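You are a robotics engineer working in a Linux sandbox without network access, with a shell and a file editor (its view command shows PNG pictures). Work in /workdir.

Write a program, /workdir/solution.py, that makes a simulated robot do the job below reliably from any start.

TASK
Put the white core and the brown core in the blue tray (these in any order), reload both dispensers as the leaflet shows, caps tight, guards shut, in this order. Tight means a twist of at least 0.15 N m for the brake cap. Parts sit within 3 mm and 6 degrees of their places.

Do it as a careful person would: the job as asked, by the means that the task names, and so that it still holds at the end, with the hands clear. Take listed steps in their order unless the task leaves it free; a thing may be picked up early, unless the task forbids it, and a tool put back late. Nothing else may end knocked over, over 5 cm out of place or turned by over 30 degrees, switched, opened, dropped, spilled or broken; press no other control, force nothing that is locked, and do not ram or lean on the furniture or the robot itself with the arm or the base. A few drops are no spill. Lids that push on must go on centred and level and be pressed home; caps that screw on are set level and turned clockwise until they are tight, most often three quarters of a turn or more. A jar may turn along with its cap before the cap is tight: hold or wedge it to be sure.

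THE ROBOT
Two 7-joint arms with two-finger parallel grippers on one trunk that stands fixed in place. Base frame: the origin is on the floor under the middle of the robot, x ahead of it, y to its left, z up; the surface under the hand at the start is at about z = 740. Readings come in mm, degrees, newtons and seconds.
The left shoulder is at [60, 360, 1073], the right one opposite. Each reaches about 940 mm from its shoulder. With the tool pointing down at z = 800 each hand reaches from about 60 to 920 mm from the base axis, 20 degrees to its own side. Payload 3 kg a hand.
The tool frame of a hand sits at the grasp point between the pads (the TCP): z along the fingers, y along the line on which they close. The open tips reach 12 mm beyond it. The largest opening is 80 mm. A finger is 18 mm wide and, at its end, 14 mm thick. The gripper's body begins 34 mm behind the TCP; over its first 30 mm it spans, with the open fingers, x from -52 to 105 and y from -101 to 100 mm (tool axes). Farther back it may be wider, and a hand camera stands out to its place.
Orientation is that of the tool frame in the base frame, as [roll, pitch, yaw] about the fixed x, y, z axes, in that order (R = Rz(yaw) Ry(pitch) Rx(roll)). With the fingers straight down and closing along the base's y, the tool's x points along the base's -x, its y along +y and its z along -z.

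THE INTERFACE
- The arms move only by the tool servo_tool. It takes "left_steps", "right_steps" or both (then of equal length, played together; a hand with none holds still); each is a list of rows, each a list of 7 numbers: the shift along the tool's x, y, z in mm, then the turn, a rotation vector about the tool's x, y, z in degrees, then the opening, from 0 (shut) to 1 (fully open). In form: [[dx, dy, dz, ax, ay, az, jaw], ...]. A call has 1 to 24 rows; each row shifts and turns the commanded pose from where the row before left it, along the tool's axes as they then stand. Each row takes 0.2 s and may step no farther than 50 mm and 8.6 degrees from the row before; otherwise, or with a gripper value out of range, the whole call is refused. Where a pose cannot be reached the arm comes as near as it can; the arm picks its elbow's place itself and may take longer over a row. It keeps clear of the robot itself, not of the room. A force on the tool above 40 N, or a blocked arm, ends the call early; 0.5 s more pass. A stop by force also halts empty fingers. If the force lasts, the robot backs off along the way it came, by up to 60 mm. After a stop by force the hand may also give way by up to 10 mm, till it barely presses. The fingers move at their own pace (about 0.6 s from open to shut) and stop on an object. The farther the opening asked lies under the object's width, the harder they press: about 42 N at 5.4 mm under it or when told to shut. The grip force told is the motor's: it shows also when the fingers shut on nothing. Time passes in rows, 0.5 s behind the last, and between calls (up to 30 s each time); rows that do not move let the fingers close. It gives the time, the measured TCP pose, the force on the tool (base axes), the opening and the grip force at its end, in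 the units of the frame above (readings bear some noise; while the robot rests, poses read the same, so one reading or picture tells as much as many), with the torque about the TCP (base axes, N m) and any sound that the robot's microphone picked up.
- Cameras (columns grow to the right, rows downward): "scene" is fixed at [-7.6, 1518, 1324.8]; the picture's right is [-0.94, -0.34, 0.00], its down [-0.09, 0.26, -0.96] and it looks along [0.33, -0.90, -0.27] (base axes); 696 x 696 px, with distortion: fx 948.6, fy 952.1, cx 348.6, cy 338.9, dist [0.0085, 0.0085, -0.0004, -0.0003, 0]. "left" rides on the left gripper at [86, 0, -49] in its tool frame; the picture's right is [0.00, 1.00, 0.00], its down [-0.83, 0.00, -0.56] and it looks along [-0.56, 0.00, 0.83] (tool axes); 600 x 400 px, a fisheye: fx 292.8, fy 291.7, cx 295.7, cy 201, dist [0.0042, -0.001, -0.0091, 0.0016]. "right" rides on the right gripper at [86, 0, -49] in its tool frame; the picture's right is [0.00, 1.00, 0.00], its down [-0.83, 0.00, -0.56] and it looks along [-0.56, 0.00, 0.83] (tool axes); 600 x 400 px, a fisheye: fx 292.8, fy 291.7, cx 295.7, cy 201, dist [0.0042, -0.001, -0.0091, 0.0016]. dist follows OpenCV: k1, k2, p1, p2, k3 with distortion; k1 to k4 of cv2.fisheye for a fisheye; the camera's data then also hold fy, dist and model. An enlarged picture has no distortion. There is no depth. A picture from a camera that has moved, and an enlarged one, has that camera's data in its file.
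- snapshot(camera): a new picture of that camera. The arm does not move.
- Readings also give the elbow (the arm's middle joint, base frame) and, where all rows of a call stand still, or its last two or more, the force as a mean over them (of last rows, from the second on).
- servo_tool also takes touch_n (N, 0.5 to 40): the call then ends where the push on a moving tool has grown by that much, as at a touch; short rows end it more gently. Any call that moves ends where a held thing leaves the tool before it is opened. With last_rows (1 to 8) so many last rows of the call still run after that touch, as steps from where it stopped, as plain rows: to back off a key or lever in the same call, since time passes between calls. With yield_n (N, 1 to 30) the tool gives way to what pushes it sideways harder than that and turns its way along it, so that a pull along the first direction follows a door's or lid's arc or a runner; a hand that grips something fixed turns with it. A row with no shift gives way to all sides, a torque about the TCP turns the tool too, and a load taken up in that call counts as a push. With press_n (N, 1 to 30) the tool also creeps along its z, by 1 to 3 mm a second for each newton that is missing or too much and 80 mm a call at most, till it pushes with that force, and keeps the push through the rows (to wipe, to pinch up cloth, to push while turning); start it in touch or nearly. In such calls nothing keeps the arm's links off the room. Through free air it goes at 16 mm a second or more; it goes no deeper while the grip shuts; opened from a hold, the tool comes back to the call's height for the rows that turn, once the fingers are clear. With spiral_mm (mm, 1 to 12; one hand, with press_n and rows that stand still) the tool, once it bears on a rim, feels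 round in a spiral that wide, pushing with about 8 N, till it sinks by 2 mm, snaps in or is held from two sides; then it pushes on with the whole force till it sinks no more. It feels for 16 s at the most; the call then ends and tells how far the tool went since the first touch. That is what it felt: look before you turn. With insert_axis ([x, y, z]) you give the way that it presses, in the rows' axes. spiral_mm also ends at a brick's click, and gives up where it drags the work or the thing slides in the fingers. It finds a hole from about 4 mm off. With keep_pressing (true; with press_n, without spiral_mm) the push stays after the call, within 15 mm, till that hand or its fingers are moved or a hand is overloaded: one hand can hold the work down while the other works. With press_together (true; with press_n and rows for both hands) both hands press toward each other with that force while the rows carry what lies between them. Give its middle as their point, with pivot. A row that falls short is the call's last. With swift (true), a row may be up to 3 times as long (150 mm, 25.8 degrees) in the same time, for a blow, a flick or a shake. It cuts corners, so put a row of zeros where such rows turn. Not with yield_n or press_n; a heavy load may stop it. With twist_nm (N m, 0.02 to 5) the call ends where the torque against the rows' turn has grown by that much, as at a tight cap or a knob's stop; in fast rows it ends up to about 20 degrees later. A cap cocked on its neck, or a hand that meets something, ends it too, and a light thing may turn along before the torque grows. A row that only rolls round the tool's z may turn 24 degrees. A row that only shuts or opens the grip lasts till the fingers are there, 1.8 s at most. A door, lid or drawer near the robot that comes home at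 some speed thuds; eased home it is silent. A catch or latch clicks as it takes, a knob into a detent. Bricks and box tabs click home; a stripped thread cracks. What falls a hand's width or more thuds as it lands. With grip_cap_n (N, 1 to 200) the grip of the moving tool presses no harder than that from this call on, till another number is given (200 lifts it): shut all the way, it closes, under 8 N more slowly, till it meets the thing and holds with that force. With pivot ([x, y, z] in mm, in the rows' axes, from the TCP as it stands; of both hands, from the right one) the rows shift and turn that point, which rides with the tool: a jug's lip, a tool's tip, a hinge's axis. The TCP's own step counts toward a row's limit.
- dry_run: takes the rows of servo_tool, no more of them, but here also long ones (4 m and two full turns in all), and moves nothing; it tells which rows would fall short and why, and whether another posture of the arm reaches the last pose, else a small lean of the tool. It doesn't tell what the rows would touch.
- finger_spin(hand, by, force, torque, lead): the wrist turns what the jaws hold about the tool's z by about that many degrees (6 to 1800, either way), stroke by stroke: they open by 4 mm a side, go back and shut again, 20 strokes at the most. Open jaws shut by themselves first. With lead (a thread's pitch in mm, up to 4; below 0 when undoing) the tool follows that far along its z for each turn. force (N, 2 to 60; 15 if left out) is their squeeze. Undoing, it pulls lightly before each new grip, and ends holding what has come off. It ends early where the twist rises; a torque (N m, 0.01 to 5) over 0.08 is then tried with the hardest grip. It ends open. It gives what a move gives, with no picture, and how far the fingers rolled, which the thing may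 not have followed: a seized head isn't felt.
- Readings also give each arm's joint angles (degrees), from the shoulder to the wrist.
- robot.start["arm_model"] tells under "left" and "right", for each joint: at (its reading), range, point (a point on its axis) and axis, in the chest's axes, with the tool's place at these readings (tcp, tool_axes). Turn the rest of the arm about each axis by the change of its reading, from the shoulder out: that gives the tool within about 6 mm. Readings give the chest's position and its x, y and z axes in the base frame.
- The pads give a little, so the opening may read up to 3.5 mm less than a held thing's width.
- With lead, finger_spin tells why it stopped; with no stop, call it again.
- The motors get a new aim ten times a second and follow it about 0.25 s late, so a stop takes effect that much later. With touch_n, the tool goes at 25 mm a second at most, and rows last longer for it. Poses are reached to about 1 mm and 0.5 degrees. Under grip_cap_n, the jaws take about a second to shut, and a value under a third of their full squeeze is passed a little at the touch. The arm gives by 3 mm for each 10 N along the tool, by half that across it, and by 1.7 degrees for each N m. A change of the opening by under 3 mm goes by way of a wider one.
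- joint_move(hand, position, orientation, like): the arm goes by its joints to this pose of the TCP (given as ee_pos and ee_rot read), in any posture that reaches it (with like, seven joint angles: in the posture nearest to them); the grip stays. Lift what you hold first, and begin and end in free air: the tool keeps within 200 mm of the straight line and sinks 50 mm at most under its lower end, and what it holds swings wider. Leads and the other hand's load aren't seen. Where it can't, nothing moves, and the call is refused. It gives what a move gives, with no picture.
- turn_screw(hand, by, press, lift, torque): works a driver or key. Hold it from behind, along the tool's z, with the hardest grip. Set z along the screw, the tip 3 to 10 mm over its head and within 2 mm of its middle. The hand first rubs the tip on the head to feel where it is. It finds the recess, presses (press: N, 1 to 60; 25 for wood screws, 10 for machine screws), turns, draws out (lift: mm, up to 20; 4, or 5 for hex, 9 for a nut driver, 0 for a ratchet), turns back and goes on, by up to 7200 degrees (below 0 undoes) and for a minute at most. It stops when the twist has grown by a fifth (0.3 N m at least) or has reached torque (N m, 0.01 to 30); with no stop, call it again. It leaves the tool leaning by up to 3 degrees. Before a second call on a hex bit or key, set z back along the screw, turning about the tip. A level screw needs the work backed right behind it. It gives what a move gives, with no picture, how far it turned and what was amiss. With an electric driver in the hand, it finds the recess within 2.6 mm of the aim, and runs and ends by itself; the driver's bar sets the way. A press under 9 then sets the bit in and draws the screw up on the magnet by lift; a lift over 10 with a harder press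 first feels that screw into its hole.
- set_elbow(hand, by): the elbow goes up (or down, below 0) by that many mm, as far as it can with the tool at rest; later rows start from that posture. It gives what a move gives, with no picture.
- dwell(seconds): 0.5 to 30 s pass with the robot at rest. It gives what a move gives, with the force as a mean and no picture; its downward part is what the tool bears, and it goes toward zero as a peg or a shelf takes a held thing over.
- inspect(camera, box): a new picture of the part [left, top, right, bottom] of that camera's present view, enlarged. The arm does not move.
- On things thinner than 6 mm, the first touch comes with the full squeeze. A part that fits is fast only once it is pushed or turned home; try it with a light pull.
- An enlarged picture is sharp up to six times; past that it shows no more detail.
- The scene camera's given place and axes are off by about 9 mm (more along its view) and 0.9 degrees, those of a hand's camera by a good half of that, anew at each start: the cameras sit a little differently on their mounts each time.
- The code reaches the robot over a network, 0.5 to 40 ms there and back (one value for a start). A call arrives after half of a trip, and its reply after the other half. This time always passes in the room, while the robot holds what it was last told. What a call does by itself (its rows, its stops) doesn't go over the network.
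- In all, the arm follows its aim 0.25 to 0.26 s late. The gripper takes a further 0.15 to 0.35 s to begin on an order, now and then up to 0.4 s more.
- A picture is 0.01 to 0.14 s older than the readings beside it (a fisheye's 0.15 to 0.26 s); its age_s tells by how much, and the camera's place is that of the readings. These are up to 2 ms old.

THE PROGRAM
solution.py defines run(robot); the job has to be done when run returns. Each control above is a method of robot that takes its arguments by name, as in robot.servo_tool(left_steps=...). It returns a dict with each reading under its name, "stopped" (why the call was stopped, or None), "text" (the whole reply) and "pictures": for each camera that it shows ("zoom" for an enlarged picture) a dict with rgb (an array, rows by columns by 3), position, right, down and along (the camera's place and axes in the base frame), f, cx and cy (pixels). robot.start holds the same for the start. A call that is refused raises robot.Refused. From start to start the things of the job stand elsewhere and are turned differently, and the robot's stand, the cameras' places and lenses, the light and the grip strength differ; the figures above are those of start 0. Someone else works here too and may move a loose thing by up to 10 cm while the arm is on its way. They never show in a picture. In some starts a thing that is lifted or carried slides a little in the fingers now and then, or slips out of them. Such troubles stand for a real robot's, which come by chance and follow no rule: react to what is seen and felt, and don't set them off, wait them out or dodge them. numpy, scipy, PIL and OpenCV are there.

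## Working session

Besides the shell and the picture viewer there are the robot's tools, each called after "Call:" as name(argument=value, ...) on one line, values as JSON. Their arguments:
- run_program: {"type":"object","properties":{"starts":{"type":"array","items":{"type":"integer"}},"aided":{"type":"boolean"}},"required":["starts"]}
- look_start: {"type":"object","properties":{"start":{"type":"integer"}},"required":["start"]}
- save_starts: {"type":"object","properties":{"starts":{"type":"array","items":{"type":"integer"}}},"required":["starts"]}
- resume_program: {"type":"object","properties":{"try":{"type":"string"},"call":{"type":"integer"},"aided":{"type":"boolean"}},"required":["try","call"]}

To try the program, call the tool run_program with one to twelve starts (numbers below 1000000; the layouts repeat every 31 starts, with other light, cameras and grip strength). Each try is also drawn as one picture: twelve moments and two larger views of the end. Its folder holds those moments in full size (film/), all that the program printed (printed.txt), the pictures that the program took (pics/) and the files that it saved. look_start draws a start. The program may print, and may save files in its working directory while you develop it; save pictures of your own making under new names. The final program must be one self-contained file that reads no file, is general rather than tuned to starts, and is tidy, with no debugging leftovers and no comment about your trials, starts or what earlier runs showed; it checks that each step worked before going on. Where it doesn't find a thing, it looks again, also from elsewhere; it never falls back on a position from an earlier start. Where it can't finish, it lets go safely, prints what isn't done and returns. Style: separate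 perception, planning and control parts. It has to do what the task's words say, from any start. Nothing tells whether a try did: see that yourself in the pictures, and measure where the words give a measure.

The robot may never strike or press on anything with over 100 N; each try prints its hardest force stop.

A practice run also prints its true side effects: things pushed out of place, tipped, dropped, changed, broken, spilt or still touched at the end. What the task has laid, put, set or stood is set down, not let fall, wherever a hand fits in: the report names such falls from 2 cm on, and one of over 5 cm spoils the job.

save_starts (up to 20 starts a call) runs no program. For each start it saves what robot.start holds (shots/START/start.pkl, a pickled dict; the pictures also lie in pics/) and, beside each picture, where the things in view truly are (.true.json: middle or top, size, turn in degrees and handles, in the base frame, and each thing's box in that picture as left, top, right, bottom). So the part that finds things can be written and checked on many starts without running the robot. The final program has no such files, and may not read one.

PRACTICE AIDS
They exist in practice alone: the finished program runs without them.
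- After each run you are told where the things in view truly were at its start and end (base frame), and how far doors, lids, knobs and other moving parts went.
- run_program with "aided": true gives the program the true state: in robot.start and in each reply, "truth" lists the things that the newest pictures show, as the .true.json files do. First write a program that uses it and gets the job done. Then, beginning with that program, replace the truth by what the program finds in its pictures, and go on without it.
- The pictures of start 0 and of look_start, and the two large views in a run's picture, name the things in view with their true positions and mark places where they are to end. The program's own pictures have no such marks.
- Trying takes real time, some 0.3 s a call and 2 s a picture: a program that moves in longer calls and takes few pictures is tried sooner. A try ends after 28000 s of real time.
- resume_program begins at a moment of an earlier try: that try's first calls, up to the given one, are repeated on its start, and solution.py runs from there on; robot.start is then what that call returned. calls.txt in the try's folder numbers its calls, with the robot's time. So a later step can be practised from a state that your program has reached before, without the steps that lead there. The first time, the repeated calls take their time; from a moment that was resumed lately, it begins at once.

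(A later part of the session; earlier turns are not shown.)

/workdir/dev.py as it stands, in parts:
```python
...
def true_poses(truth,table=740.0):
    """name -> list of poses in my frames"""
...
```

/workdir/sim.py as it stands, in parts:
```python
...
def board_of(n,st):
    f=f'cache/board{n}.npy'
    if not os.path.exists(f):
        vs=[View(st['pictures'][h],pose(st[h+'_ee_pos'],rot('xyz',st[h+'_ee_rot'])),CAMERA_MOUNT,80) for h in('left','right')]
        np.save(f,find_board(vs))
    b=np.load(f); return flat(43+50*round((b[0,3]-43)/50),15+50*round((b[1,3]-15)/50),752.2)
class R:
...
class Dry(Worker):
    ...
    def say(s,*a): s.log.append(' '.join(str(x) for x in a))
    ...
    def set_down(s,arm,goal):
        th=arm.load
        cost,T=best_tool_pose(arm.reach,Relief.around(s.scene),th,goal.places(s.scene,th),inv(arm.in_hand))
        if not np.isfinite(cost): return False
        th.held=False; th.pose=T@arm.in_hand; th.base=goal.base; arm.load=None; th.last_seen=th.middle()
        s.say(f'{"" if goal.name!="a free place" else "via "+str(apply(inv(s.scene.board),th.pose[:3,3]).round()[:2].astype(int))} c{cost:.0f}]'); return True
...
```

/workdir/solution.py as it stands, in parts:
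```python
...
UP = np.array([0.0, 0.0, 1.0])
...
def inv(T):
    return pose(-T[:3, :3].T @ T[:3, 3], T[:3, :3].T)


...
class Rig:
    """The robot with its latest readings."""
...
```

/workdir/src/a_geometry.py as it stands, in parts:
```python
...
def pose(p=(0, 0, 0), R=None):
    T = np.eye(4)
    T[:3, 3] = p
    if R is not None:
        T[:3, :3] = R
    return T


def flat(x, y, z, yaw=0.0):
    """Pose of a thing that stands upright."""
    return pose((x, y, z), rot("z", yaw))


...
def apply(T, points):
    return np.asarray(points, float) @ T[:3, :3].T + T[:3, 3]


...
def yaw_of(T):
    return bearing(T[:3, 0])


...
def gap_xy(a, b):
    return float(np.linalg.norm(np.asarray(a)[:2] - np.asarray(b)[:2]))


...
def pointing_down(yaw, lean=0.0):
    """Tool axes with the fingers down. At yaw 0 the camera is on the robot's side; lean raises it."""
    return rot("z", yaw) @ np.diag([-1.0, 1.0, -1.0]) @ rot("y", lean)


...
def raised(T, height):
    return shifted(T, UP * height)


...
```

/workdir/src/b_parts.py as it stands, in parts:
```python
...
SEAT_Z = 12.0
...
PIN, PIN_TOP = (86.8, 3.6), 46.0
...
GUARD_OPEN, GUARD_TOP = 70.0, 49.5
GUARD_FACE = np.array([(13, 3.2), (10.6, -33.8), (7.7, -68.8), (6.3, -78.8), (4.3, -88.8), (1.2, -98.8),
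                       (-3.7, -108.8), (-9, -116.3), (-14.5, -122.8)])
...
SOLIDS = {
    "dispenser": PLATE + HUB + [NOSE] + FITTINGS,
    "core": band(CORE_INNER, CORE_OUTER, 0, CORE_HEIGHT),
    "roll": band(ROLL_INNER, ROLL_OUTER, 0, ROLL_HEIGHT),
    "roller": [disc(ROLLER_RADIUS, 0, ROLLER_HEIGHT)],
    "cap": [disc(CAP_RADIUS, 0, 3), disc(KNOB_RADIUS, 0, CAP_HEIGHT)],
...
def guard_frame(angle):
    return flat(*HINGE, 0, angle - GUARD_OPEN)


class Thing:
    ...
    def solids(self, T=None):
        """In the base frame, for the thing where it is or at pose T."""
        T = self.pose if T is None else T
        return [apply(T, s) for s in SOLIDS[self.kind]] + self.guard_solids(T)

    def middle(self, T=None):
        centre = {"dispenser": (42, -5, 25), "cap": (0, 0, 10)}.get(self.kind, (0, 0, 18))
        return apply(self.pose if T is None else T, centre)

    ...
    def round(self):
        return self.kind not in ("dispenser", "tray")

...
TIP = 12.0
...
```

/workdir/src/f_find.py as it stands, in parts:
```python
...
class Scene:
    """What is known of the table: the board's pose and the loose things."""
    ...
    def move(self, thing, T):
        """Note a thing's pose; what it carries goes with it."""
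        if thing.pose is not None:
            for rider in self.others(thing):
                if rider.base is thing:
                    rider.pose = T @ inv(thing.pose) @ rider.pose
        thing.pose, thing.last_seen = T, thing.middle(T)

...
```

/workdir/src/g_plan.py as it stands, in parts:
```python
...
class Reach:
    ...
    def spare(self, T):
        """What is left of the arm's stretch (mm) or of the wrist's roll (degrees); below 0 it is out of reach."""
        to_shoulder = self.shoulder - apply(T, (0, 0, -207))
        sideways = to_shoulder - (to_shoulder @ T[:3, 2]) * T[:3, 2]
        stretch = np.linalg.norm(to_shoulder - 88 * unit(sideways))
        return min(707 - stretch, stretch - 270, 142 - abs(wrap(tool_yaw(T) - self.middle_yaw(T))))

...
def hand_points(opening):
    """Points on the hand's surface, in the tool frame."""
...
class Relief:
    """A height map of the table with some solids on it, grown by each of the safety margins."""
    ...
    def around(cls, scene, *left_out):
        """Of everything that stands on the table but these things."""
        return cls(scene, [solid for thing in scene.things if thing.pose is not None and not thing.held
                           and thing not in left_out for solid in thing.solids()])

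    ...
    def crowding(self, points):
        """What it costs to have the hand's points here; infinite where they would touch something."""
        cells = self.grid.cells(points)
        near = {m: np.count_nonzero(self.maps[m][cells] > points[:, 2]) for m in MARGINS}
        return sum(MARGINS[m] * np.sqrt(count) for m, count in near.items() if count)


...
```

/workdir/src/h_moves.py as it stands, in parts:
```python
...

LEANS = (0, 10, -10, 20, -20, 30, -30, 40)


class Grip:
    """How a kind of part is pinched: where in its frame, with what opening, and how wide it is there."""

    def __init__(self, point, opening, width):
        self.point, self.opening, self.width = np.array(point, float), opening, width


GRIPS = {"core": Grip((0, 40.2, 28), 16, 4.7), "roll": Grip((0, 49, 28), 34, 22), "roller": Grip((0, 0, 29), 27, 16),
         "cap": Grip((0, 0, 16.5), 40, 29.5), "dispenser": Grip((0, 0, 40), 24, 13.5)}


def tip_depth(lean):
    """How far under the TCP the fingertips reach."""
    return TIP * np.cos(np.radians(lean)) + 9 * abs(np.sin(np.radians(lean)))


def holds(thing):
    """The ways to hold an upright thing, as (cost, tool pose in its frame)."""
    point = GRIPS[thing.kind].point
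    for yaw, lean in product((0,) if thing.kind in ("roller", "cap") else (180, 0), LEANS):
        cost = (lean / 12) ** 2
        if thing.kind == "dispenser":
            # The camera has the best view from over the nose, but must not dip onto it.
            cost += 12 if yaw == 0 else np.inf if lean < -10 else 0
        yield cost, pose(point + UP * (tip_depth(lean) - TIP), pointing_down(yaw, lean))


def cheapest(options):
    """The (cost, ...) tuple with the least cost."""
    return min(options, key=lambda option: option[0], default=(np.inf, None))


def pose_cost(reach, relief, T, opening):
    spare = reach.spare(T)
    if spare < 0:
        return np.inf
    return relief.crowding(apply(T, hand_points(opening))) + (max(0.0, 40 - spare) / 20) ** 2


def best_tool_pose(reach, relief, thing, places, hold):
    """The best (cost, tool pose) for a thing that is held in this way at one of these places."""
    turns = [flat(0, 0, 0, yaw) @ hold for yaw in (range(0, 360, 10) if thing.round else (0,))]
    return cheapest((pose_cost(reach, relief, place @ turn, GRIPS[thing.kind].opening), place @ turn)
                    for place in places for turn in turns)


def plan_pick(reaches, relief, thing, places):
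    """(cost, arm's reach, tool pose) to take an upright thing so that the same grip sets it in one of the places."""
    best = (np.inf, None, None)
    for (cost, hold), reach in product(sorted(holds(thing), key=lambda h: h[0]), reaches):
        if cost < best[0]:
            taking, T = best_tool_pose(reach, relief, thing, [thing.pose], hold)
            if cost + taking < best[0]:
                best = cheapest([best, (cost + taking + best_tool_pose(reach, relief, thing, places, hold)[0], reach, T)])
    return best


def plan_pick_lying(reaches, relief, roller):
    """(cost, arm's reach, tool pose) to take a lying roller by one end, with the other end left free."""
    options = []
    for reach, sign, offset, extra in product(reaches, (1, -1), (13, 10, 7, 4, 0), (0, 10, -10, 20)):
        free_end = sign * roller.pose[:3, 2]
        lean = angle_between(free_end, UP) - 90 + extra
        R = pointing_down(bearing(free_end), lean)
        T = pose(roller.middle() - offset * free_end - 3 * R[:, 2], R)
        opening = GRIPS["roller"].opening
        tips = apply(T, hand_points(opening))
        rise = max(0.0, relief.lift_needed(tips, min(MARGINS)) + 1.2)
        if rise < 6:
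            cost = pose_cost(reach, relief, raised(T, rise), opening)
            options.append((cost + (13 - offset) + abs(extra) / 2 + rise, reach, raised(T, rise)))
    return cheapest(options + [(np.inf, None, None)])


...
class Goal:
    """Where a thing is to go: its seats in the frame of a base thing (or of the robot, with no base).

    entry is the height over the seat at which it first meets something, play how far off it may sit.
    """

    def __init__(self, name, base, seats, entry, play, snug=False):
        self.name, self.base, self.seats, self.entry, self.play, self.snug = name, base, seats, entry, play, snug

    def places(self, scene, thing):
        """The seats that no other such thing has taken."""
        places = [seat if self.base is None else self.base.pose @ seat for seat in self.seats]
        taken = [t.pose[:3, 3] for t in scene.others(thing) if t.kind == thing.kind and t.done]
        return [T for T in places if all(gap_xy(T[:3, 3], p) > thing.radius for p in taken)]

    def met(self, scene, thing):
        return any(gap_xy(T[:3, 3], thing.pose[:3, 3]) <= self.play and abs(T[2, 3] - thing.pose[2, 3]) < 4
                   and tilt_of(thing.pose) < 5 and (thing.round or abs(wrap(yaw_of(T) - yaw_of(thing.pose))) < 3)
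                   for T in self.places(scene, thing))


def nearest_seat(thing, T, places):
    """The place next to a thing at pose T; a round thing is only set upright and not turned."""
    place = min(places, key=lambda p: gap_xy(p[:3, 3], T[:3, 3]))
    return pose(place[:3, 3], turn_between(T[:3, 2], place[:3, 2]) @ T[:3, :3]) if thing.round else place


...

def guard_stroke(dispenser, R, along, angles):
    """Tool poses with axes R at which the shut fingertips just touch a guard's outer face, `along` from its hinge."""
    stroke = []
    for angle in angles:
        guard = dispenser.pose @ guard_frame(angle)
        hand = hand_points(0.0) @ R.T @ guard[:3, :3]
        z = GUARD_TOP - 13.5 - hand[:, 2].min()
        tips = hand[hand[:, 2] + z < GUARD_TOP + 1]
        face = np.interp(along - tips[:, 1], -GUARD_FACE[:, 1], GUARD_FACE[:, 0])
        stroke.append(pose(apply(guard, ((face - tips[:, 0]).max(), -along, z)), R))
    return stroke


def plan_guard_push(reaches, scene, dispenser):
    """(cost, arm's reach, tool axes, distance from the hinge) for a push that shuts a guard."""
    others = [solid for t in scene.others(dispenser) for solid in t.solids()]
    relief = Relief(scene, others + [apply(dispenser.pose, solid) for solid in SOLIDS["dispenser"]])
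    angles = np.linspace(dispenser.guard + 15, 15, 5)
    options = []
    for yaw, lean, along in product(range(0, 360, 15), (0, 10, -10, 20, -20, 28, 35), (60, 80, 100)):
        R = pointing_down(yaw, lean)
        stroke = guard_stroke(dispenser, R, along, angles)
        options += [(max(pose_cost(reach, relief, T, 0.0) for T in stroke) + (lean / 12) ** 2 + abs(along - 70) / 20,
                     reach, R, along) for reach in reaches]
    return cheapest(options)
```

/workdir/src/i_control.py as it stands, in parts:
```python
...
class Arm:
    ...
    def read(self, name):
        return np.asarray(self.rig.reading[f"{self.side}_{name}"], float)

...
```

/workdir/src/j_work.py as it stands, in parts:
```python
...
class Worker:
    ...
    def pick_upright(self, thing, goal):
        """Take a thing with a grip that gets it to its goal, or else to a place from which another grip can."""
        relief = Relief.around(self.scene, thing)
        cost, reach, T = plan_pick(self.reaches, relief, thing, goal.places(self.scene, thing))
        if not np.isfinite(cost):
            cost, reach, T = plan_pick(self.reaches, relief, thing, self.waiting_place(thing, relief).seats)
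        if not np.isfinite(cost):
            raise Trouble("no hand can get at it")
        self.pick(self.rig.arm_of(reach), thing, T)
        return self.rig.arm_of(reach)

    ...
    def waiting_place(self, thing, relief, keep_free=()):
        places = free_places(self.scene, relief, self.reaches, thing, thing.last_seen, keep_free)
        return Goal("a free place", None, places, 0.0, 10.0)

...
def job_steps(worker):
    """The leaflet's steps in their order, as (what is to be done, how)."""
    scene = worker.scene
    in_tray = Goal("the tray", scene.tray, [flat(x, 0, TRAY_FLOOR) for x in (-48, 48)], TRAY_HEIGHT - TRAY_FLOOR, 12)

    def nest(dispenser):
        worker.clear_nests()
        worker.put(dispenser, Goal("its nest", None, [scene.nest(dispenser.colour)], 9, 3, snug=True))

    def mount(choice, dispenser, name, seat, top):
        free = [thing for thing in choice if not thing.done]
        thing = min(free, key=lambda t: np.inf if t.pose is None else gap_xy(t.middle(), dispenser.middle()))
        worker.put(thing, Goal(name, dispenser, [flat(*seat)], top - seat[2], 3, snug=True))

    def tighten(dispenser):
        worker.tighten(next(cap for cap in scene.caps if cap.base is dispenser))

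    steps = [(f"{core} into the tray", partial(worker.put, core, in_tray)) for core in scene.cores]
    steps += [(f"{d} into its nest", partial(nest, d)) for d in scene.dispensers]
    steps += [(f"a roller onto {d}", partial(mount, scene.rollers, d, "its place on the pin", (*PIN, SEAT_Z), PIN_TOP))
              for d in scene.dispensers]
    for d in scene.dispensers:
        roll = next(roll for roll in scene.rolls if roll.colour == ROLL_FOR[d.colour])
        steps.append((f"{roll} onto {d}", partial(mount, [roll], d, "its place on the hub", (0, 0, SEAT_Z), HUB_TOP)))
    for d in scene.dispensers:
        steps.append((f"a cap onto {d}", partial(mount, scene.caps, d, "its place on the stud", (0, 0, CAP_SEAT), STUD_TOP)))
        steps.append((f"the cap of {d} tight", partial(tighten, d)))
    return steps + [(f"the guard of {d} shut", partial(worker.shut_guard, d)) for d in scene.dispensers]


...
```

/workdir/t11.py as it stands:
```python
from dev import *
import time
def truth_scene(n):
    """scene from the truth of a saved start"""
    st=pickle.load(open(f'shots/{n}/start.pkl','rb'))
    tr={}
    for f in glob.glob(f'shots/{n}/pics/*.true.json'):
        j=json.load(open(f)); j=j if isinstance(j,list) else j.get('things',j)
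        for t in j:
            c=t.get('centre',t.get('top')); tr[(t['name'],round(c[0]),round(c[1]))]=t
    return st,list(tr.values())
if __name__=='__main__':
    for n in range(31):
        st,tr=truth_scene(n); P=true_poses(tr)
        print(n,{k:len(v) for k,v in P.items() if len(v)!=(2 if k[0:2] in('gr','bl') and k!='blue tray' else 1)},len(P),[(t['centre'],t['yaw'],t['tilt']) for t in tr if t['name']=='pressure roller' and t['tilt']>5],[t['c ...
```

View /workdir/start0/pics/000_scene.png

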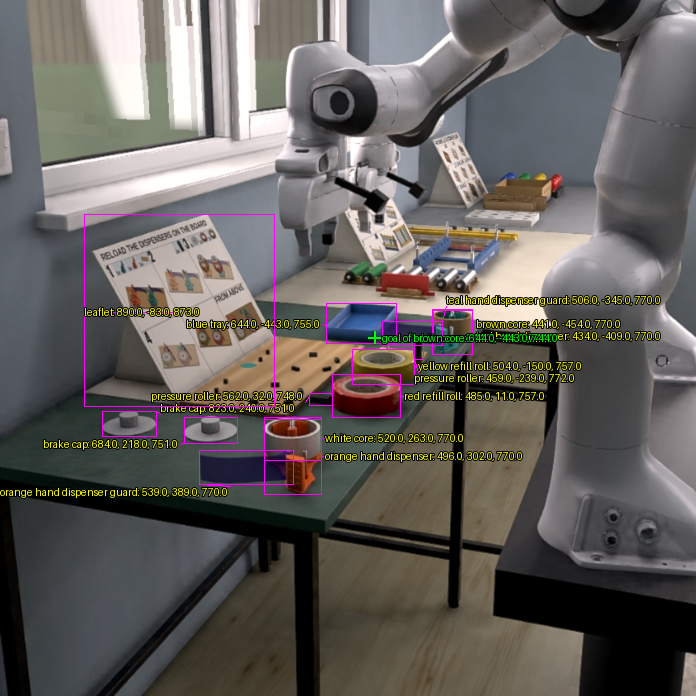

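```bash
cd /workdir && export OMP_NUM_THREADS=1 OPENBLAS_NUM_THREADS=1 && cat > t12.py <<'EOF'
import sys
args=sys.argv[1:]; sys.argv=sys.argv[:1]
from sim import *
for n in [int(a) for a in args]:
    st,tr=truth_scene(n); b=board_of(n,st); P=true_poses(tr)
    print(n,b[:2,3],'caps',[T[:2,3] for T in P['grey cap']],'rollers',[T[:2,3] for T in P['black roller']],'disp',[T[:2,3] for c in('teal','orange') for T in P[c+' dispenser']],flush=True)
EOF
(python t12.py $(seq 0 15) > o1 &  python t12.py $(seq 16 30) > o2; wait); cat o1 o2 | sed 's/array//g'
```

```text
0 [ 643. -135.] caps [([823., 240.]), ([684., 218.])] rollers [([562.,  32.]), ([ 459., -239.])] disp [([ 441., -454.]), ([520., 263.])]
1 [693.  15.] caps [([771., 490.]), ([890., 376.])] rollers [([688., -36.]), ([ 473., -241.])] disp [([ 645., -232.]), ([548., 379.])]
2 [743. -85.] caps [([835., 390.]), ([807., 259.])] rollers [([ 670., -213.]), ([ 804., -171.])] disp [([ 613., -416.]), ([573., 408.])]
3 [743. -85.] caps [([856., 406.]), ([848., 269.])] rollers [([ 576., -385.]), ([ 798., -175.])] disp [([ 676., -357.]), ([597., 315.])]
4 [543. -85.] caps [([775., 294.]), ([619., 263.])] rollers [([ 472., -220.]), ([385.,  28.])] disp [([ 452., -407.]), ([381., 442.])]
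5 [ 593. -135.] caps [([815., 272.]), ([668., 209.])] rollers [([ 592., -184.]), ([614., -75.])] disp [([ 396., -466.]), ([518., 330.])]
6 [643. -35.] caps [([818., 427.]), ([491., 288.])] rollers [([638., -50.]), ([705.,  85.])] disp [([ 556., -314.]), ([536., 433.])]
7 [693.  65.] caps [([805., 418.]), ([551., 356.])] rollers [([782., 140.]), ([606.,  79.])] disp [([ 602., -262.]), ([600., 537.])]
8 [693. -35.] caps [([890., 306.]), ([737., 333.])] rollers [([ 762., -132.]), ([ 523., -173.])] disp [([ 573., -303.]), ([551., 376.])]
9 [693. -85.] caps [([897., 326.]), ([748., 304.])] rollers [([717.,  44.]), ([773., -35.])] disp [([ 571., -383.]), ([542., 331.])]
10 [693.  15.] caps [([730., 435.]), ([889., 391.])] rollers [([ 607., -150.]), ([732., -11.])] disp [([ 651., -234.]), ([553., 476.])]
11 [643. -85.] caps [([806., 277.]), ([483., 375.])] rollers [([755.,  -9.]), ([721., -43.])] disp [([ 543., -368.]), ([599., 381.])]
12 [693.  15.] caps [([893., 493.]), ([779., 408.])] rollers [([734.,  53.]), ([787., -48.])] disp [([ 578., -253.]), ([538., 416.])]
13 [543. -85.] caps [([672., 399.]), ([660., 259.])] rollers [([312.,  63.]), ([ 474., -210.])] disp [([ 380., -361.]), ([443., 300.])]
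14 [643. -85.] caps [([870., 346.]), ([731., 306.])] rollers [([566.,   4.]), ([ 701., -106.])] disp [([ 531., -328.]), ([453., 280.])]
15 [693. -85.] caps [([861., 417.]), ([825., 262.])] rollers [([749.,  47.]), ([ 762., -124.])] disp [([ 576., -358.]), ([624., 324.])]
16 [643. -35.] caps [([749., 456.]), ([804., 304.])] rollers [([634.,  17.]), ([693., -85.])] disp [([ 548., -291.]), ([459., 355.])]
17 [743. -35.] caps [([744., 425.]), ([890., 297.])] rollers [([799., 155.]), ([780.,  15.])] disp [([ 702., -367.]), ([603., 339.])]
18 [543. -85.] caps [([693., 386.]), ([695., 246.])] rollers [([ 514., -101.]), ([588.,  11.])] disp [([ 402., -312.]), ([412., 294.])]
19 [543. -85.] caps [([790., 336.]), ([624., 262.])] rollers [([ 467., -197.]), ([ 403., -223.])] disp [([ 405., -327.]), ([437., 262.])]
20 [693. -35.] caps [([921., 325.]), ([530., 438.])] rollers [([721.,  20.]), ([ 524., -144.])] disp [([ 609., -409.]), ([694., 310.])]
21 [793. -85.] caps [([790., 385.]), ([902., 258.])] rollers [([801.,  77.]), ([ 565., -142.])] disp [([ 663., -420.]), ([616., 223.])]
22 [643. -85.] caps [([787., 365.]), ([669., 289.])] rollers [([ 570., -383.]), ([609., -70.])] disp [([ 501., -310.]), ([546., 339.])]
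23 [643. -85.] caps [([839., 389.]), ([703., 272.])] rollers [([676., -71.]), ([ 478., -400.])] disp [([ 489., -319.]), ([515., 344.])]
24 [643. -35.] caps [([804., 431.]), ([762., 315.])] rollers [([ 696., -150.]), ([542.,  50.])] disp [([ 563., -349.]), ([593., 357.])]
25 [693.  15.] caps [([925., 462.]), ([787., 383.])] rollers [([787.,  75.]), ([743., 105.])] disp [([ 577., -213.]), ([606., 429.])]
26 [643. -85.] caps [([878., 335.]), ([735., 280.])] rollers [([ 700., -101.]), ([ 649., -289.])] disp [([ 492., -324.]), ([520., 370.])]
27 [ 593. -135.] caps [([649., 358.]), ([712., 201.])] rollers [([ 664., -235.]), ([ 582., -205.])] disp [([ 489., -388.]), ([444., 196.])]
28 [ 593. -135.] caps [([723., 398.]), ([768., 236.])] rollers [([ 638., -257.]), ([478., -61.])] disp [([ 518., -462.]), ([510., 349.])]
29 [643. -35.] caps [([733., 480.]), ([726., 343.])] rollers [([746.,  21.]), ([678., -27.])] disp [([ 493., -329.]), ([521., 450.])]
30 [643. -85.] caps [([688., 286.]), ([919., 267.])] rollers [([ 571., -232.]), ([ 561., -385.])] disp [([ 500., -305.]), ([550., 357.])]
```

```bash
cd /workdir && export OMP_NUM_THREADS=1 OPENBLAS_NUM_THREADS=1 && python - <<'EOF'
import re
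def sub(f,a,b,n=1):
    s=open(f).read(); assert s.count(a)>=1,(f,a); open(f,'w').write(s.replace(a,b) if n==0 else s.replace(a,b,n))
H='src/h_moves.py'
sub(H,'LEANS = (0, 10, -10, 20, -20, 30, -30, 40)','LEANS = (0, 10, -10, 20, -20, 25, -25, 30, -30, 35, 40)')
sub(H,'''    for yaw, lean in product((0,) if thing.kind in ("roller", "cap") else (180, 0), LEANS):
        cost = (lean / 12) ** 2
''','''    yaws = (0,) if thing.kind in ("roller", "cap") else (180, 0)
    for yaw, lean, higher in product(yaws, LEANS, (0, 4, 9) if thing.kind == "roller" else (0,)):
        cost = (lean / 12) ** 2 + higher / 2
''')
sub(H,'yield cost, pose(point + UP * (tip_depth(lean) - TIP), pointing_down(yaw, lean))','yield cost, pose(point + UP * (higher + tip_depth(lean) - TIP), pointing_down(yaw, lean))')
sub(H,'''def best_tool_pose(reach, relief, thing, places, hold):
    """The best (cost, tool pose) for a thing that is held in this way at one of these places."""
    turns = [flat(0, 0, 0, yaw) @ hold for yaw in (range(0, 360, 10) if thing.round else (0,))]
    return cheapest((pose_cost(reach, relief, place @ turn, GRIPS[thing.kind].opening), place @ turn)
                    for place in places for turn in turns)


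def plan_pick(reaches, relief, thing, places):
    """(cost, arm's reach, tool pose) to take an upright thing so that the same grip sets it in one of the places."""
    best = (np.inf, None, None)
    for (cost, hold), reach in product(sorted(holds(thing), key=lambda h: h[0]), reaches):
        if cost < best[0]:
            taking, T = best_tool_pose(reach, relief, thing, [thing.pose], hold)
            if cost + taking < best[0]:
                best = cheapest([best, (cost + taking + best_tool_pose(reach, relief, thing, places, hold)[0], reach, T)])
    return best
''','''def best_tool_pose(reach, relief, thing, places, hold, slide=0):
    """The best (cost, tool pose) for a thing that is held in this way at one of these places.

    Where the fingers have no room, they may stay up to `slide` mm higher.
    """
    turns = [flat(0, 0, 0, yaw) @ hold for yaw in (range(0, 360, 10) if thing.round else (0,))]
    poses = [(raised(place @ turn, h), h) for place, turn, h in product(places, turns, range(0, slide + 1, 4))]
    return cheapest((pose_cost(reach, relief, T, GRIPS[thing.kind].opening) + h, T) for T, h in poses)


def plan_pick(reaches, relief, thing, goal):
    """(cost, arm's reach, tool pose) to take an upright thing so that the same grip sets it down at a goal."""
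    best, places = (np.inf, None, None), goal.places(relief.scene, thing)
    for (cost, hold), reach in product(sorted(holds(thing), key=lambda h: h[0]), reaches):
        if cost < best[0]:
            taking, T = best_tool_pose(reach, relief, thing, [thing.pose], hold)
            if cost + taking < best[0]:
                placing, _ = best_tool_pose(reach, relief, thing, places, hold, goal.slide)
                best = cheapest([best, (cost + taking + placing, reach, T)])
    return best
''')
sub(H,'''    entry is the height over the seat at which it first meets something, play how far off it may sit.
    """

    def __init__(self, name, base, seats, entry, play, snug=False):
        self.name, self.base, self.seats, self.entry, self.play, self.snug = name, base, seats, entry, play, snug
''','''    entry is the height over the seat at which it first meets something, play how far off it may sit,
    and slide how far it can slide home by itself.
    """

    def __init__(self, name, base, seats, entry, play, snug=False, slide=0):
        self.name, self.base, self.seats = name, base, seats
        self.entry, self.play, self.snug, self.slide = entry, play, snug, slide
''')
sub(H,'(0, 10, -10, 20, -20, 28, 35), (60, 80, 100))','(0, 10, -10, 20, -20, 28, 35, 42), (60, 80, 100, 112))')
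J='src/j_work.py'
sub(J,'plan_pick(self.reaches, relief, thing, goal.places(self.scene, thing))','plan_pick(self.reaches, relief, thing, goal)')
sub(J,'self.waiting_place(thing, relief).seats)','self.waiting_place(thing, relief))')
sub(J,'''    def mount(choice, dispenser, name, seat, top):''','''    def mount(choice, dispenser, name, seat, top, slide=0):''')
sub(J,'top - seat[2], 3, snug=True))','top - seat[2], 3, snug=True, slide=slide))')
sub(J,'(*PIN, SEAT_Z), PIN_TOP))','(*PIN, SEAT_Z), PIN_TOP, 16))')
sub('src/g_plan.py','707 - stretch','712 - stretch')
sub('sim.py','goal.places(s.scene,th),inv(arm.in_hand))','goal.places(s.scene,th),inv(arm.in_hand),goal.slide)')
sub('sim.py',"th.held=False; th.pose=T@arm.in_hand;","th.held=False; th.pose=nearest_seat(th,T@arm.in_hand,goal.places(s.scene,th)); fall=(T@arm.in_hand)[2,3]-th.pose[2,3]; fall>.1 and s.say(f'FALL{fall:.0f}'); th.guard=th.guard and 82;")
EOF
(python sim.py 21 3 25 > o1 &  python sim.py 30 17 20 > o2; wait); cat o1 o2
```

```text
21 [793. -85.] [R wcor l10 c4 c1] [R bcor l20 c4 c5] [L brol l10 c0 via [-99 87] c0] [R tdis l10 c0 c0] [L odis l0 c0 c1] [R brol l25 c0 FALL16 c20] [L brol l30 c0 c6] [R rrol l10 c0 c4] [L yrol l0 c0 c5] [L gcap l30 c1 c1] tw-1 1 sp16 [L gcap l10 c0 c0] tw+1 1 sp22 g+1 cinf a60 l0 g+1 cinf a60 l0 8
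3 [743. -85.] [R wcor l25 c6 c0] [R bcor l0 c2 c3] [R brol l0 c0 via [-105 -49] c0] [R tdis l0 c0 c0] [L odis l0 c1 c0] [R brol l25 c0 FALL4 c11] [R brol l0 c0 via [-105 -49] c0] [L brol l10 c0 c4] [R rrol l10 c0 c4] [L yrol l10 c0 c4] [L gcap l10 c0 c1] tw-1 0 sp62 [L gcap l10 c1 c0] tw+1 0 sp69 g-1 c5 a60 l20 g+1 cinf a60 l0 10
25 [693.  15.] [L wcor l10 c4 via [-175 291] c0] [R wcor l10 c0 c0] [R bcor l10 c4 c1] [L brol l10 c0 via [-15 -85] c0] [L brol l0 c0 via [-95 83] c0] [R tdis l0 c0 c0] [L odis l0 c0 c1] [L brol l10 c0 c2] [L brol l0 c0 c2] [R rrol l10 c0 c4] [L yrol l10 c0 c4] [L gcap l0 c0 c0] tw+1 0 sp77 [L gcap l35 c3 c0] tw+1 0 sp142 g-1 c4 a80 l20 g+1 c2 a60 l10 10
the grey cap: no hand can get at it; trying again
30 [643. -85.] [R wcor l25 c6 c0] [R bcor l0 c5 c1] [R tdis l0 c2 c0] [L odis l0 c0 c0] [L brol l22 c2 lying 4 [-13.82  0.   5.04  1. ] [-0. 0. 29.] c2] [R brol l20 c0 c6] [R rrol l10 c0 c4] [L yrol l10 c0 c4] [L gcap l0 c0 c0] tw+1 0 sp65 FAIL a cap onto the orange dispenser x 5
17 [743. -35.] [L wcor l0 c4 via [-177 261] c0] [R wcor l10 c0 c1] [R bcor l10 c4 via [-185 -203] c0] [L bcor l0 c0 via [-185 -203] c0] [L bcor l0 c0 via [-185 -203] c0] [L bcor l0 c0 via [-185 -203] c0] [L bcor l0 c0 via [-185 -203] c0] [L bcor l0 c0 via [-185 -203] c0] [L bcor l0 c0 via [-185 -203] c0] [L bcor l0 c0 via [-185 -203] c0] FAIL the brown core into the tray the brown core did not get into the tray 10
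the grey cap: no hand can get at it; trying again
20 [693. -35.] [L wcor l10 c3 via [-167 309] c0] [R wcor l0 c0 c0] [R bcor l0 c4 c1] [L brol l0 c0 via [-15 101] c0] [R tdis l0 c0 c0] [L odis l0 c0 c1] [R brol l0 c0 c5] [L brol l0 c0 c2] [R rrol l10 c0 c4] [L yrol l10 c0 c4] FAIL a cap onto the teal dispenser x 6
```

```bash
cd /workdir && export OMP_NUM_THREADS=1 OPENBLAS_NUM_THREADS=1 && grep -n "slide" src/*.py | head -20 && cat > t13.py <<'EOF'
import sys
args=sys.argv[1:]; sys.argv=sys.argv[:1]
from sim import *
def setup(n):
    st,tr=truth_scene(n); P=true_poses(tr); R.start=st; w=Dry(Rig(R)); w.log=[]; sc=w.scene=Scene(board_of(n,st)); used={}
    for th in sc.things:
        k=f'{th.colour} {th.kind}'; sc.move(th,P[k][used.get(k,0)]); used[k]=used.get(k,0)+1
    return w,sc
if __name__=='__main__':
  for n in range(31):
    w,sc=setup(n); T=sc.tray.pose
    print(n,sc.board[:2,3],'tray',T[:2,3],round(yaw_of(T)),[round(gap_xy(apply(T,(x,0,0)),(60,-360))) for x in(-48,48)], 'rolls',[t.pose[:2,3].tolist() for t in sc.rolls], [r.shoulder for r in w.reaches] if n<3 else '')
  for n,i in ((30,1),(20,0)):
    w,sc=setup(n); cap=max(sc.caps,key=lambda c:c.pose[0,3]); rel=Relief.around(sc,cap); reach=w.reaches[0]
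    print(n,cap.pose[:3,3])
    for c,hold in holds(cap):
        row=[]
        for yaw in list(range(-60,61,15))+list(range(120,241,15)):
            T=cap.pose@flat(0,0,0,yaw)@hold
            row.append(f'{reach.spare(T):4.0f}'+('x' if not np.isfinite(rel.crowding(apply(T,hand_points(40)))) else ' '))
        print(round(c,1),''.join(row))
EOF
python t13.py
```

```text
src/f_find.py:178:    return best_of(fit_thing(scene, thing, [view], shifted(thing.pose, view.tool[:3, :3] @ slide), slack, reaches,
src/f_find.py:179:                             view.tool) for slide in ((0, 0, 0), (0, 0, 6), (6, 0, 0), (-6, 0, 0), (0, 0, -6)))
src/h_moves.py:48:def best_tool_pose(reach, relief, thing, places, hold, slide=0):
src/h_moves.py:51:    Where the fingers have no room, they may stay up to `slide` mm higher.
src/h_moves.py:54:    poses = [(raised(place @ turn, h), h) for place, turn, h in product(places, turns, range(0, slide + 1, 4))]
src/h_moves.py:65:                placing, _ = best_tool_pose(reach, relief, thing, places, hold, goal.slide)
src/h_moves.py:102:    and slide how far it can slide home by itself.
src/h_moves.py:105:    def __init__(self, name, base, seats, entry, play, snug=False, slide=0):
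src/h_moves.py:107:        self.entry, self.play, self.snug, self.slide = entry, play, snug, slide
src/j_work.py:330:    def mount(choice, dispenser, name, seat, top, slide=0):
src/j_work.py:333:        worker.put(thing, Goal(name, dispenser, [flat(*seat)], top - seat[2], 3, snug=True, slide=slide))
0 [ 643. -135.] tray [ 644. -443.] -86 [582, 602] rolls [[485.0, 11.0], [504.0, -150.0]] [array([  59.96,  360.22, 1073.1 ]), array([  60.24, -359.78, 1073.1 ])]
1 [693.  15.] tray [ 846. -281.] -89 [795, 787] rolls [[537.0, 197.0], [534.0, 16.0]] [array([  60.06,  360.22, 1073.1 ]), array([  60.34, -359.78, 1073.1 ])]
2 [743. -85.] tray [ 787. -392.] -118 [750, 708] rolls [[597.0, 171.0], [595.0, -48.0]] [array([  59.86,  359.92, 1072.9 ]), array([  60.14, -360.08, 1072.9 ])]
3 [743. -85.] tray [ 862. -379.] -89 [802, 806] rolls [[550.0, 154.0], [578.0, -43.0]] 
4 [543. -85.] tray [ 690. -372.] -96 [636, 628] rolls [[375.0, 187.0], [392.0, -77.0]] 
5 [ 593. -135.] tray [ 780. -455.] -79 [712, 743] rolls [[449.0, 130.0], [454.0, -156.0]] 
6 [643. -35.] tray [ 811. -334.] -105 [767, 739] rolls [[504.0, 105.0], [520.0, -57.0]] 
7 [693.  65.] tray [ 842. -268.] -86 [791, 787] rolls [[549.0, 195.0], [516.0, 27.0]] 
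8 [693. -35.] tray [ 816. -362.] -102 [767, 748] rolls [[516.0, 192.0], [532.0, -57.0]] 
9 [693. -85.] tray [ 815. -398.] -98 [762, 753] rolls [[524.0, 73.0], [564.0, -124.0]] 
10 [693.  15.] tray [ 822. -323.] -90 [767, 762] rolls [[551.0, 316.0], [538.0, 14.0]] 
11 [643. -85.] tray [ 783. -399.] -93 [726, 726] rolls [[502.0, 85.0], [460.0, -89.0]] 
12 [693.  15.] tray [ 812. -283.] -78 [752, 763] rolls [[541.0, 239.0], [568.0, 31.0]] 
13 [543. -85.] tray [ 699. -398.] -121 [664, 619] rolls [[426.0, 95.0], [390.0, -96.0]] 
14 [643. -85.] tray [ 797. -420.] -96 [742, 740] rolls [[490.0, 127.0], [490.0, -89.0]] 
15 [693. -85.] tray [ 823. -398.] -80 [755, 776] rolls [[545.0, 114.0], [533.0, -96.0]] 
16 [643. -35.] tray [ 824. -354.] -95 [770, 761] rolls [[496.0, 185.0], [468.0, 16.0]] 
17 [743. -35.] tray [ 894. -356.] -58 [810, 860] rolls [[584.0, 103.0], [595.0, -55.0]] 
18 [543. -85.] tray [ 648. -390.] -123 [614, 566] rolls [[390.0, 130.0], [398.0, -50.0]] 
19 [543. -85.] tray [ 702. -410.] -83 [636, 655] rolls [[397.0, 55.0], [392.0, -86.0]] 
20 [693. -35.] tray [ 787. -338.] -93 [733, 725] rolls [[531.0, 141.0], [540.0, -40.0]] 
21 [793. -85.] tray [ 890. -408.] -70 [814, 852] rolls [[606.0, 59.0], [654.0, -100.0]] 
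22 [643. -85.] tray [ 826. -400.] -117 [788, 749] rolls [[506.0, 140.0], [487.0, -125.0]] 
23 [643. -85.] tray [ 758. -381.] -88 [697, 703] rolls [[520.0, 159.0], [467.0, -123.0]] 
24 [643. -35.] tray [ 697. -364.] -89 [638, 640] rolls [[500.0, 189.0], [494.0, -54.0]] 
25 [693.  15.] tray [ 853. -286.] -72 [787, 808] rolls [[542.0, 181.0], [527.0, 24.0]] 
26 [643. -85.] tray [ 845. -386.] -77 [774, 799] rolls [[489.0, 100.0], [450.0, -82.0]] 
27 [ 593. -135.] tray [ 720. -424.] -98 [667, 663] rolls [[435.0, 35.0], [462.0, -142.0]] 
28 [ 593. -135.] tray [ 703. -458.] -79 [636, 668] rolls [[427.0, 111.0], [454.0, -150.0]] 
29 [643. -35.] tray [ 735. -329.] -87 [677, 678] rolls [[495.0, 218.0], [499.0, -10.0]] 
30 [643. -85.] tray [ 791. -415.] -85 [727, 742] rolls [[504.0, 134.0], [497.0, -54.0]] 
30 [919. 267. 740.]
0.0  -72x -72x -72x -72x -72x -72x -72x -72x -72x -72x -72x -72x -72x -72x -72x -72x -72x -72x
0.7  -93x -99x-104x-107x-107x-105x-100x -94x -86x -53x -47x -43x -41x -40x -42x -46x -52x -59x
0.7  -53x -47x -43x -41x -40x -42x -46x -52x -59x -93x -99x-104x-107x-107x-105x-100x -94x -86x
2.8 -116x-129x-139x-144x-145x-140x-131x-119x-103x -38x -35x -19x -15x -15x -18x -25x -36x -50x
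2.8  -38x -27x -19x -15x -15x -18x -25x -36x -50x-116x-129x-139x-144x-145x-140x-131x-119x-103x
4.3 -128x-145x-157x-163x-164x-158x-147x-131x-112x -32x -36x -19x  -5x  -4x  -8x -16x -29x -46x
4.3  -32x -18x  -9x  -5x  -4x  -8x -16x -29x -46x-128x-145x-157x-163x-164x-158x-147x-131x-112x
6.2 -141x-160x-175x-183x-183x-177x-163x-144x-121x -26x -37x -20x  -3x   4x   0x  -9x -23x -43x
6.2  -26x -11x  -1x   4x   4x   0x  -9x -23x -43x-141x-160x-175x-183x-183x-177x-163x-144x-121x
8.5 -153x-176x-193x-202x-203x-195x-180x-158x-131x -22x -37x -20x  -3x  11x   7x  -3x -18x -40x
11.1 -166x-192x-211x-221x-222x-213x-196x-171x-141x -21x -38x -21x  -3x  14x  12x   2x -14x -39x
20 [921. 325. 740.]
0.0  -69  -69x -69x -69x -69x -69x -69x -69x -69x -69x -69x -69x -69x -69x -69x -69x -69x -69x
0.7  -88x -95x-101x-104x-105x-103x -99x -93x -86x -53x -46  -41x -39x -38x -39x -43x -48x -55x
0.7  -53  -46  -41x -39x -38x -39x -43x -48x -55x -88x -95x-101x-104x-105x-103x -99x -93x -86x
2.8 -110x-124x-134x-141x-142x-139x-131x-120x-105x -39  -37  -23x -13x -12x -14x -20x -30x -43x
2.8  -39  -27  -18x -13x -12x -14x -20x -30x -43x-110x-124x-134x-141x-142x-139x-131x-120x-105x
4.3 -121x-138x-152x-160x-162x-158x-148x-133x-115x -33  -36  -24   -7x  -1x  -4x -11x -23x -39x
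4.3  -33  -19   -9   -3x  -1x  -4x -11x -23x -39x-121x-138x-152x-160x-162x-158x-148x-133x-115x
6.2 -132x-153x-169x-179x-181x-177x-165x-147x-125x -29  -35  -24   -7x   7x   4x  -3x -17x -35x
6.2  -29  -12   -1    6x   7x   4x  -3x -17x -35x-132x-153x-169x-179x-181x-177x-165x-147x-125x
8.5 -144x-168x-187x-198x-201x-195x-182x-161x-136x -25  -34  -25   -8x  10x  11x   3x -11x -32x
11.1 -156x-183x-204x-217x-220x-214x-199x-176x-146x -22  -34  -25   -8x  10x  16x   8x  -7x -30x
```

```bash
cd /workdir && export OMP_NUM_THREADS=1 OPENBLAS_NUM_THREADS=1 && cat > ed.py <<'EOF'
def sub(f,a,b,n=1):
    f='/workdir/'+f; s=open(f).read(); assert s.count(a)>=1,(f,a); open(f,'w').write(s.replace(a,b) if n==0 else s.replace(a,b,n))
def between(f,a,b,new):
    f='/workdir/'+f; s=open(f).read(); i=s.index(a); j=s.index(b,i) if b else len(s); open(f,'w').write(s[:i]+new+s[j:])
A,B,C,D,E,F,G,H,I,J=['src/'+n+'.py' for n in 'a_geometry b_parts c_view d_edges e_looks f_find g_plan h_moves i_control j_work'.split()]
EOF
python - <<'EOF'
from ed import *
between(H,'class Grip:','def tip_depth','''class Grip:
    """How a kind of part is pinched: where in its frame, with what opening, and how wide it is there.

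    Where room is short, the fingers may take it higher up, or come down aside and draw it to their middle.
    """

    def __init__(self, point, opening, width, higher=(0,), aside=(0,)):
        self.point, self.opening, self.width = np.array(point, float), opening, width
        self.higher, self.aside = higher, aside


GRIPS = {"core": Grip((0, 40.2, 28), 16, 4.7, higher=(0, 4, 8)),
         "roll": Grip((0, 49, 28), 34, 22),
         "roller": Grip((0, 0, 29), 27, 16, higher=(0, 4, 9)),
         "cap": Grip((0, 0, 16.5), 40, 29.5, aside=(0, 10, -10, 20, -20)),
         "dispenser": Grip((0, 0, 40), 24, 13.5)}


''')
between(H,'def holds','def cheapest','''def holds(thing):
    """The ways to hold an upright thing, as (cost, tool pose in its frame)."""
    grip = GRIPS[thing.kind]
    for yaw, lean, higher in product((0,) if thing.kind in ("roller", "cap") else (180, 0), LEANS, grip.higher):
        cost = (lean / 12) ** 2 + higher / 2
        if thing.kind == "dispenser":
            # The camera has the best view from over the nose, but must not dip onto it.
            cost += 12 if yaw == 0 else np.inf if lean < -10 else 0
        yield cost, pose(grip.point + UP * (higher + tip_depth(lean) - TIP), pointing_down(yaw, lean))


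''')
between(H,'def best_tool_pose','def plan_pick_lying','''def tool_poses(thing, places, hold):
    """The tool poses for a thing that is held in this way at one of these places."""
    turns = [flat(0, 0, 0, yaw) @ hold for yaw in (range(0, 360, 6) if thing.round else (0,))]
    return [place @ turn for place, turn in product(places, turns)]


def plan_placing(reach, relief, thing, goal, hold):
    """(cost, tool pose with the thing in its seat, how far above that the fingers must stay) to set a thing down."""
    return cheapest((pose_cost(reach, relief, raised(T, above), GRIPS[thing.kind].opening) + above, T, above)
                    for T in tool_poses(thing, goal.places(relief.scene, thing), hold) if reach.spare(T) > -5
                    for above in range(0, goal.slide + 1, 4))


def plan_pick(reaches, relief, thing, goal):
    """(cost, arm's reach, tool pose, how far aside) to take an upright thing so that this grip gets it to a goal."""
    grip, best = GRIPS[thing.kind], NO_PLAN
    for (cost, hold), reach in product(sorted(holds(thing), key=lambda h: h[0]), reaches):
        if cost < best[0]:
            taking = cheapest((cost + pose_cost(reach, relief, T @ pose((0, aside, 0)), grip.opening + 2 * abs(aside))
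                               + abs(aside) / 2, reach, T, aside)
                              for T in tool_poses(thing, [thing.pose], hold) for aside in grip.aside)
            if taking[0] < best[0]:
                best = cheapest([best, (taking[0] + plan_placing(reach, relief, thing, goal, hold)[0], *taking[1:])])
    return best


''')
between(H,'def cheapest','def pose_cost','''def cheapest(options):
    """The (cost, ...) tuple with the least cost, or NO_PLAN."""
    return min([NO_PLAN, *options], key=lambda option: option[0])


''')
sub(H,'LEANS = (','NO_PLAN = (np.inf,)\nLEANS = (')
sub(H,'return cheapest(options + [(np.inf, None, None)])','return cheapest(options)')
between(H,'def guard_stroke',None,'''def guard_stroke(dispenser, R, along, depth, angles):
    """Tool poses with axes R at which the shut fingertips just touch a guard's outer face.

    They do so `along` from its hinge and reach `depth` under its top.
    """
    stroke = []
    for angle in angles:
        guard = dispenser.pose @ guard_frame(angle)
        hand = hand_points(0.0) @ R.T @ guard[:3, :3]
        z = GUARD_TOP - depth - hand[:, 2].min()
        tips = hand[hand[:, 2] + z < GUARD_TOP + 1]
        face = np.interp(along - tips[:, 1], -GUARD_FACE[:, 1], GUARD_FACE[:, 0])
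        stroke.append(pose(apply(guard, ((face - tips[:, 0]).max(), -along, z)), R))
    return stroke


def plan_guard_push(reaches, scene, dispenser, until):
    """(cost, arm's reach, tool poses) for a push that starts behind a guard and swings it to this angle."""
    others = [solid for t in scene.others(dispenser) for solid in t.solids()]
    relief = Relief(scene, others + [apply(dispenser.pose, solid) for solid in SOLIDS["dispenser"]])
    options = []
    for yaw, lean, along, depth, behind in product(range(0, 360, 15), (0, 10, -10, 20, -20, 28, 35, 42),
                                                   (60, 85, 112), (13, 7), (14, 6)):
        first = dispenser.guard + np.degrees(behind / along)
        stroke = partial(guard_stroke, dispenser, pointing_down(yaw, lean), along, depth)
        cost = (lean / 12) ** 2 + abs(along - 70) / 20 + (13 - depth) / 2 + (14 - behind) / 2
        options.append((cost, stroke, first))
    best = NO_PLAN
    for cost, stroke, first in sorted(options, key=lambda option: option[0]):
        if cost < best[0]:
            samples = stroke(np.linspace(first, max(until, 15), 5))
            best = cheapest([best] + [(cost + max(pose_cost(reach, relief, T, 0.0) for T in samples),
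                                       reach, stroke, first) for reach in reaches])
    if best is NO_PLAN:
        return best
    cost, reach, stroke, first = best
    return cost, reach, stroke([*np.arange(first, max(until, 26), -3.0), *np.arange(25, until - 0.1, -1.0)])
''')
EOF
grep -n "best_tool_pose\|plan_pick\|plan_twist\|plan_guard" src/j_work.py
```

```text
136:        cost, reach, T = plan_pick(self.reaches, relief, thing, goal)
138:            cost, reach, T = plan_pick(self.reaches, relief, thing, self.waiting_place(thing, relief))
146:        cost, reach, T = plan_pick_lying(self.reaches, Relief.around(self.scene, roller), roller)
194:            cost, T = best_tool_pose(arm.reach, relief, thing, goal.places(self.scene, thing), inv(arm.in_hand))
280:                cost, reach, T = plan_twist(self.reaches, Relief.around(self.scene, cap), cap)
302:            cost, reach, R, along = plan_guard_push(self.reaches, self.scene, dispenser)
```

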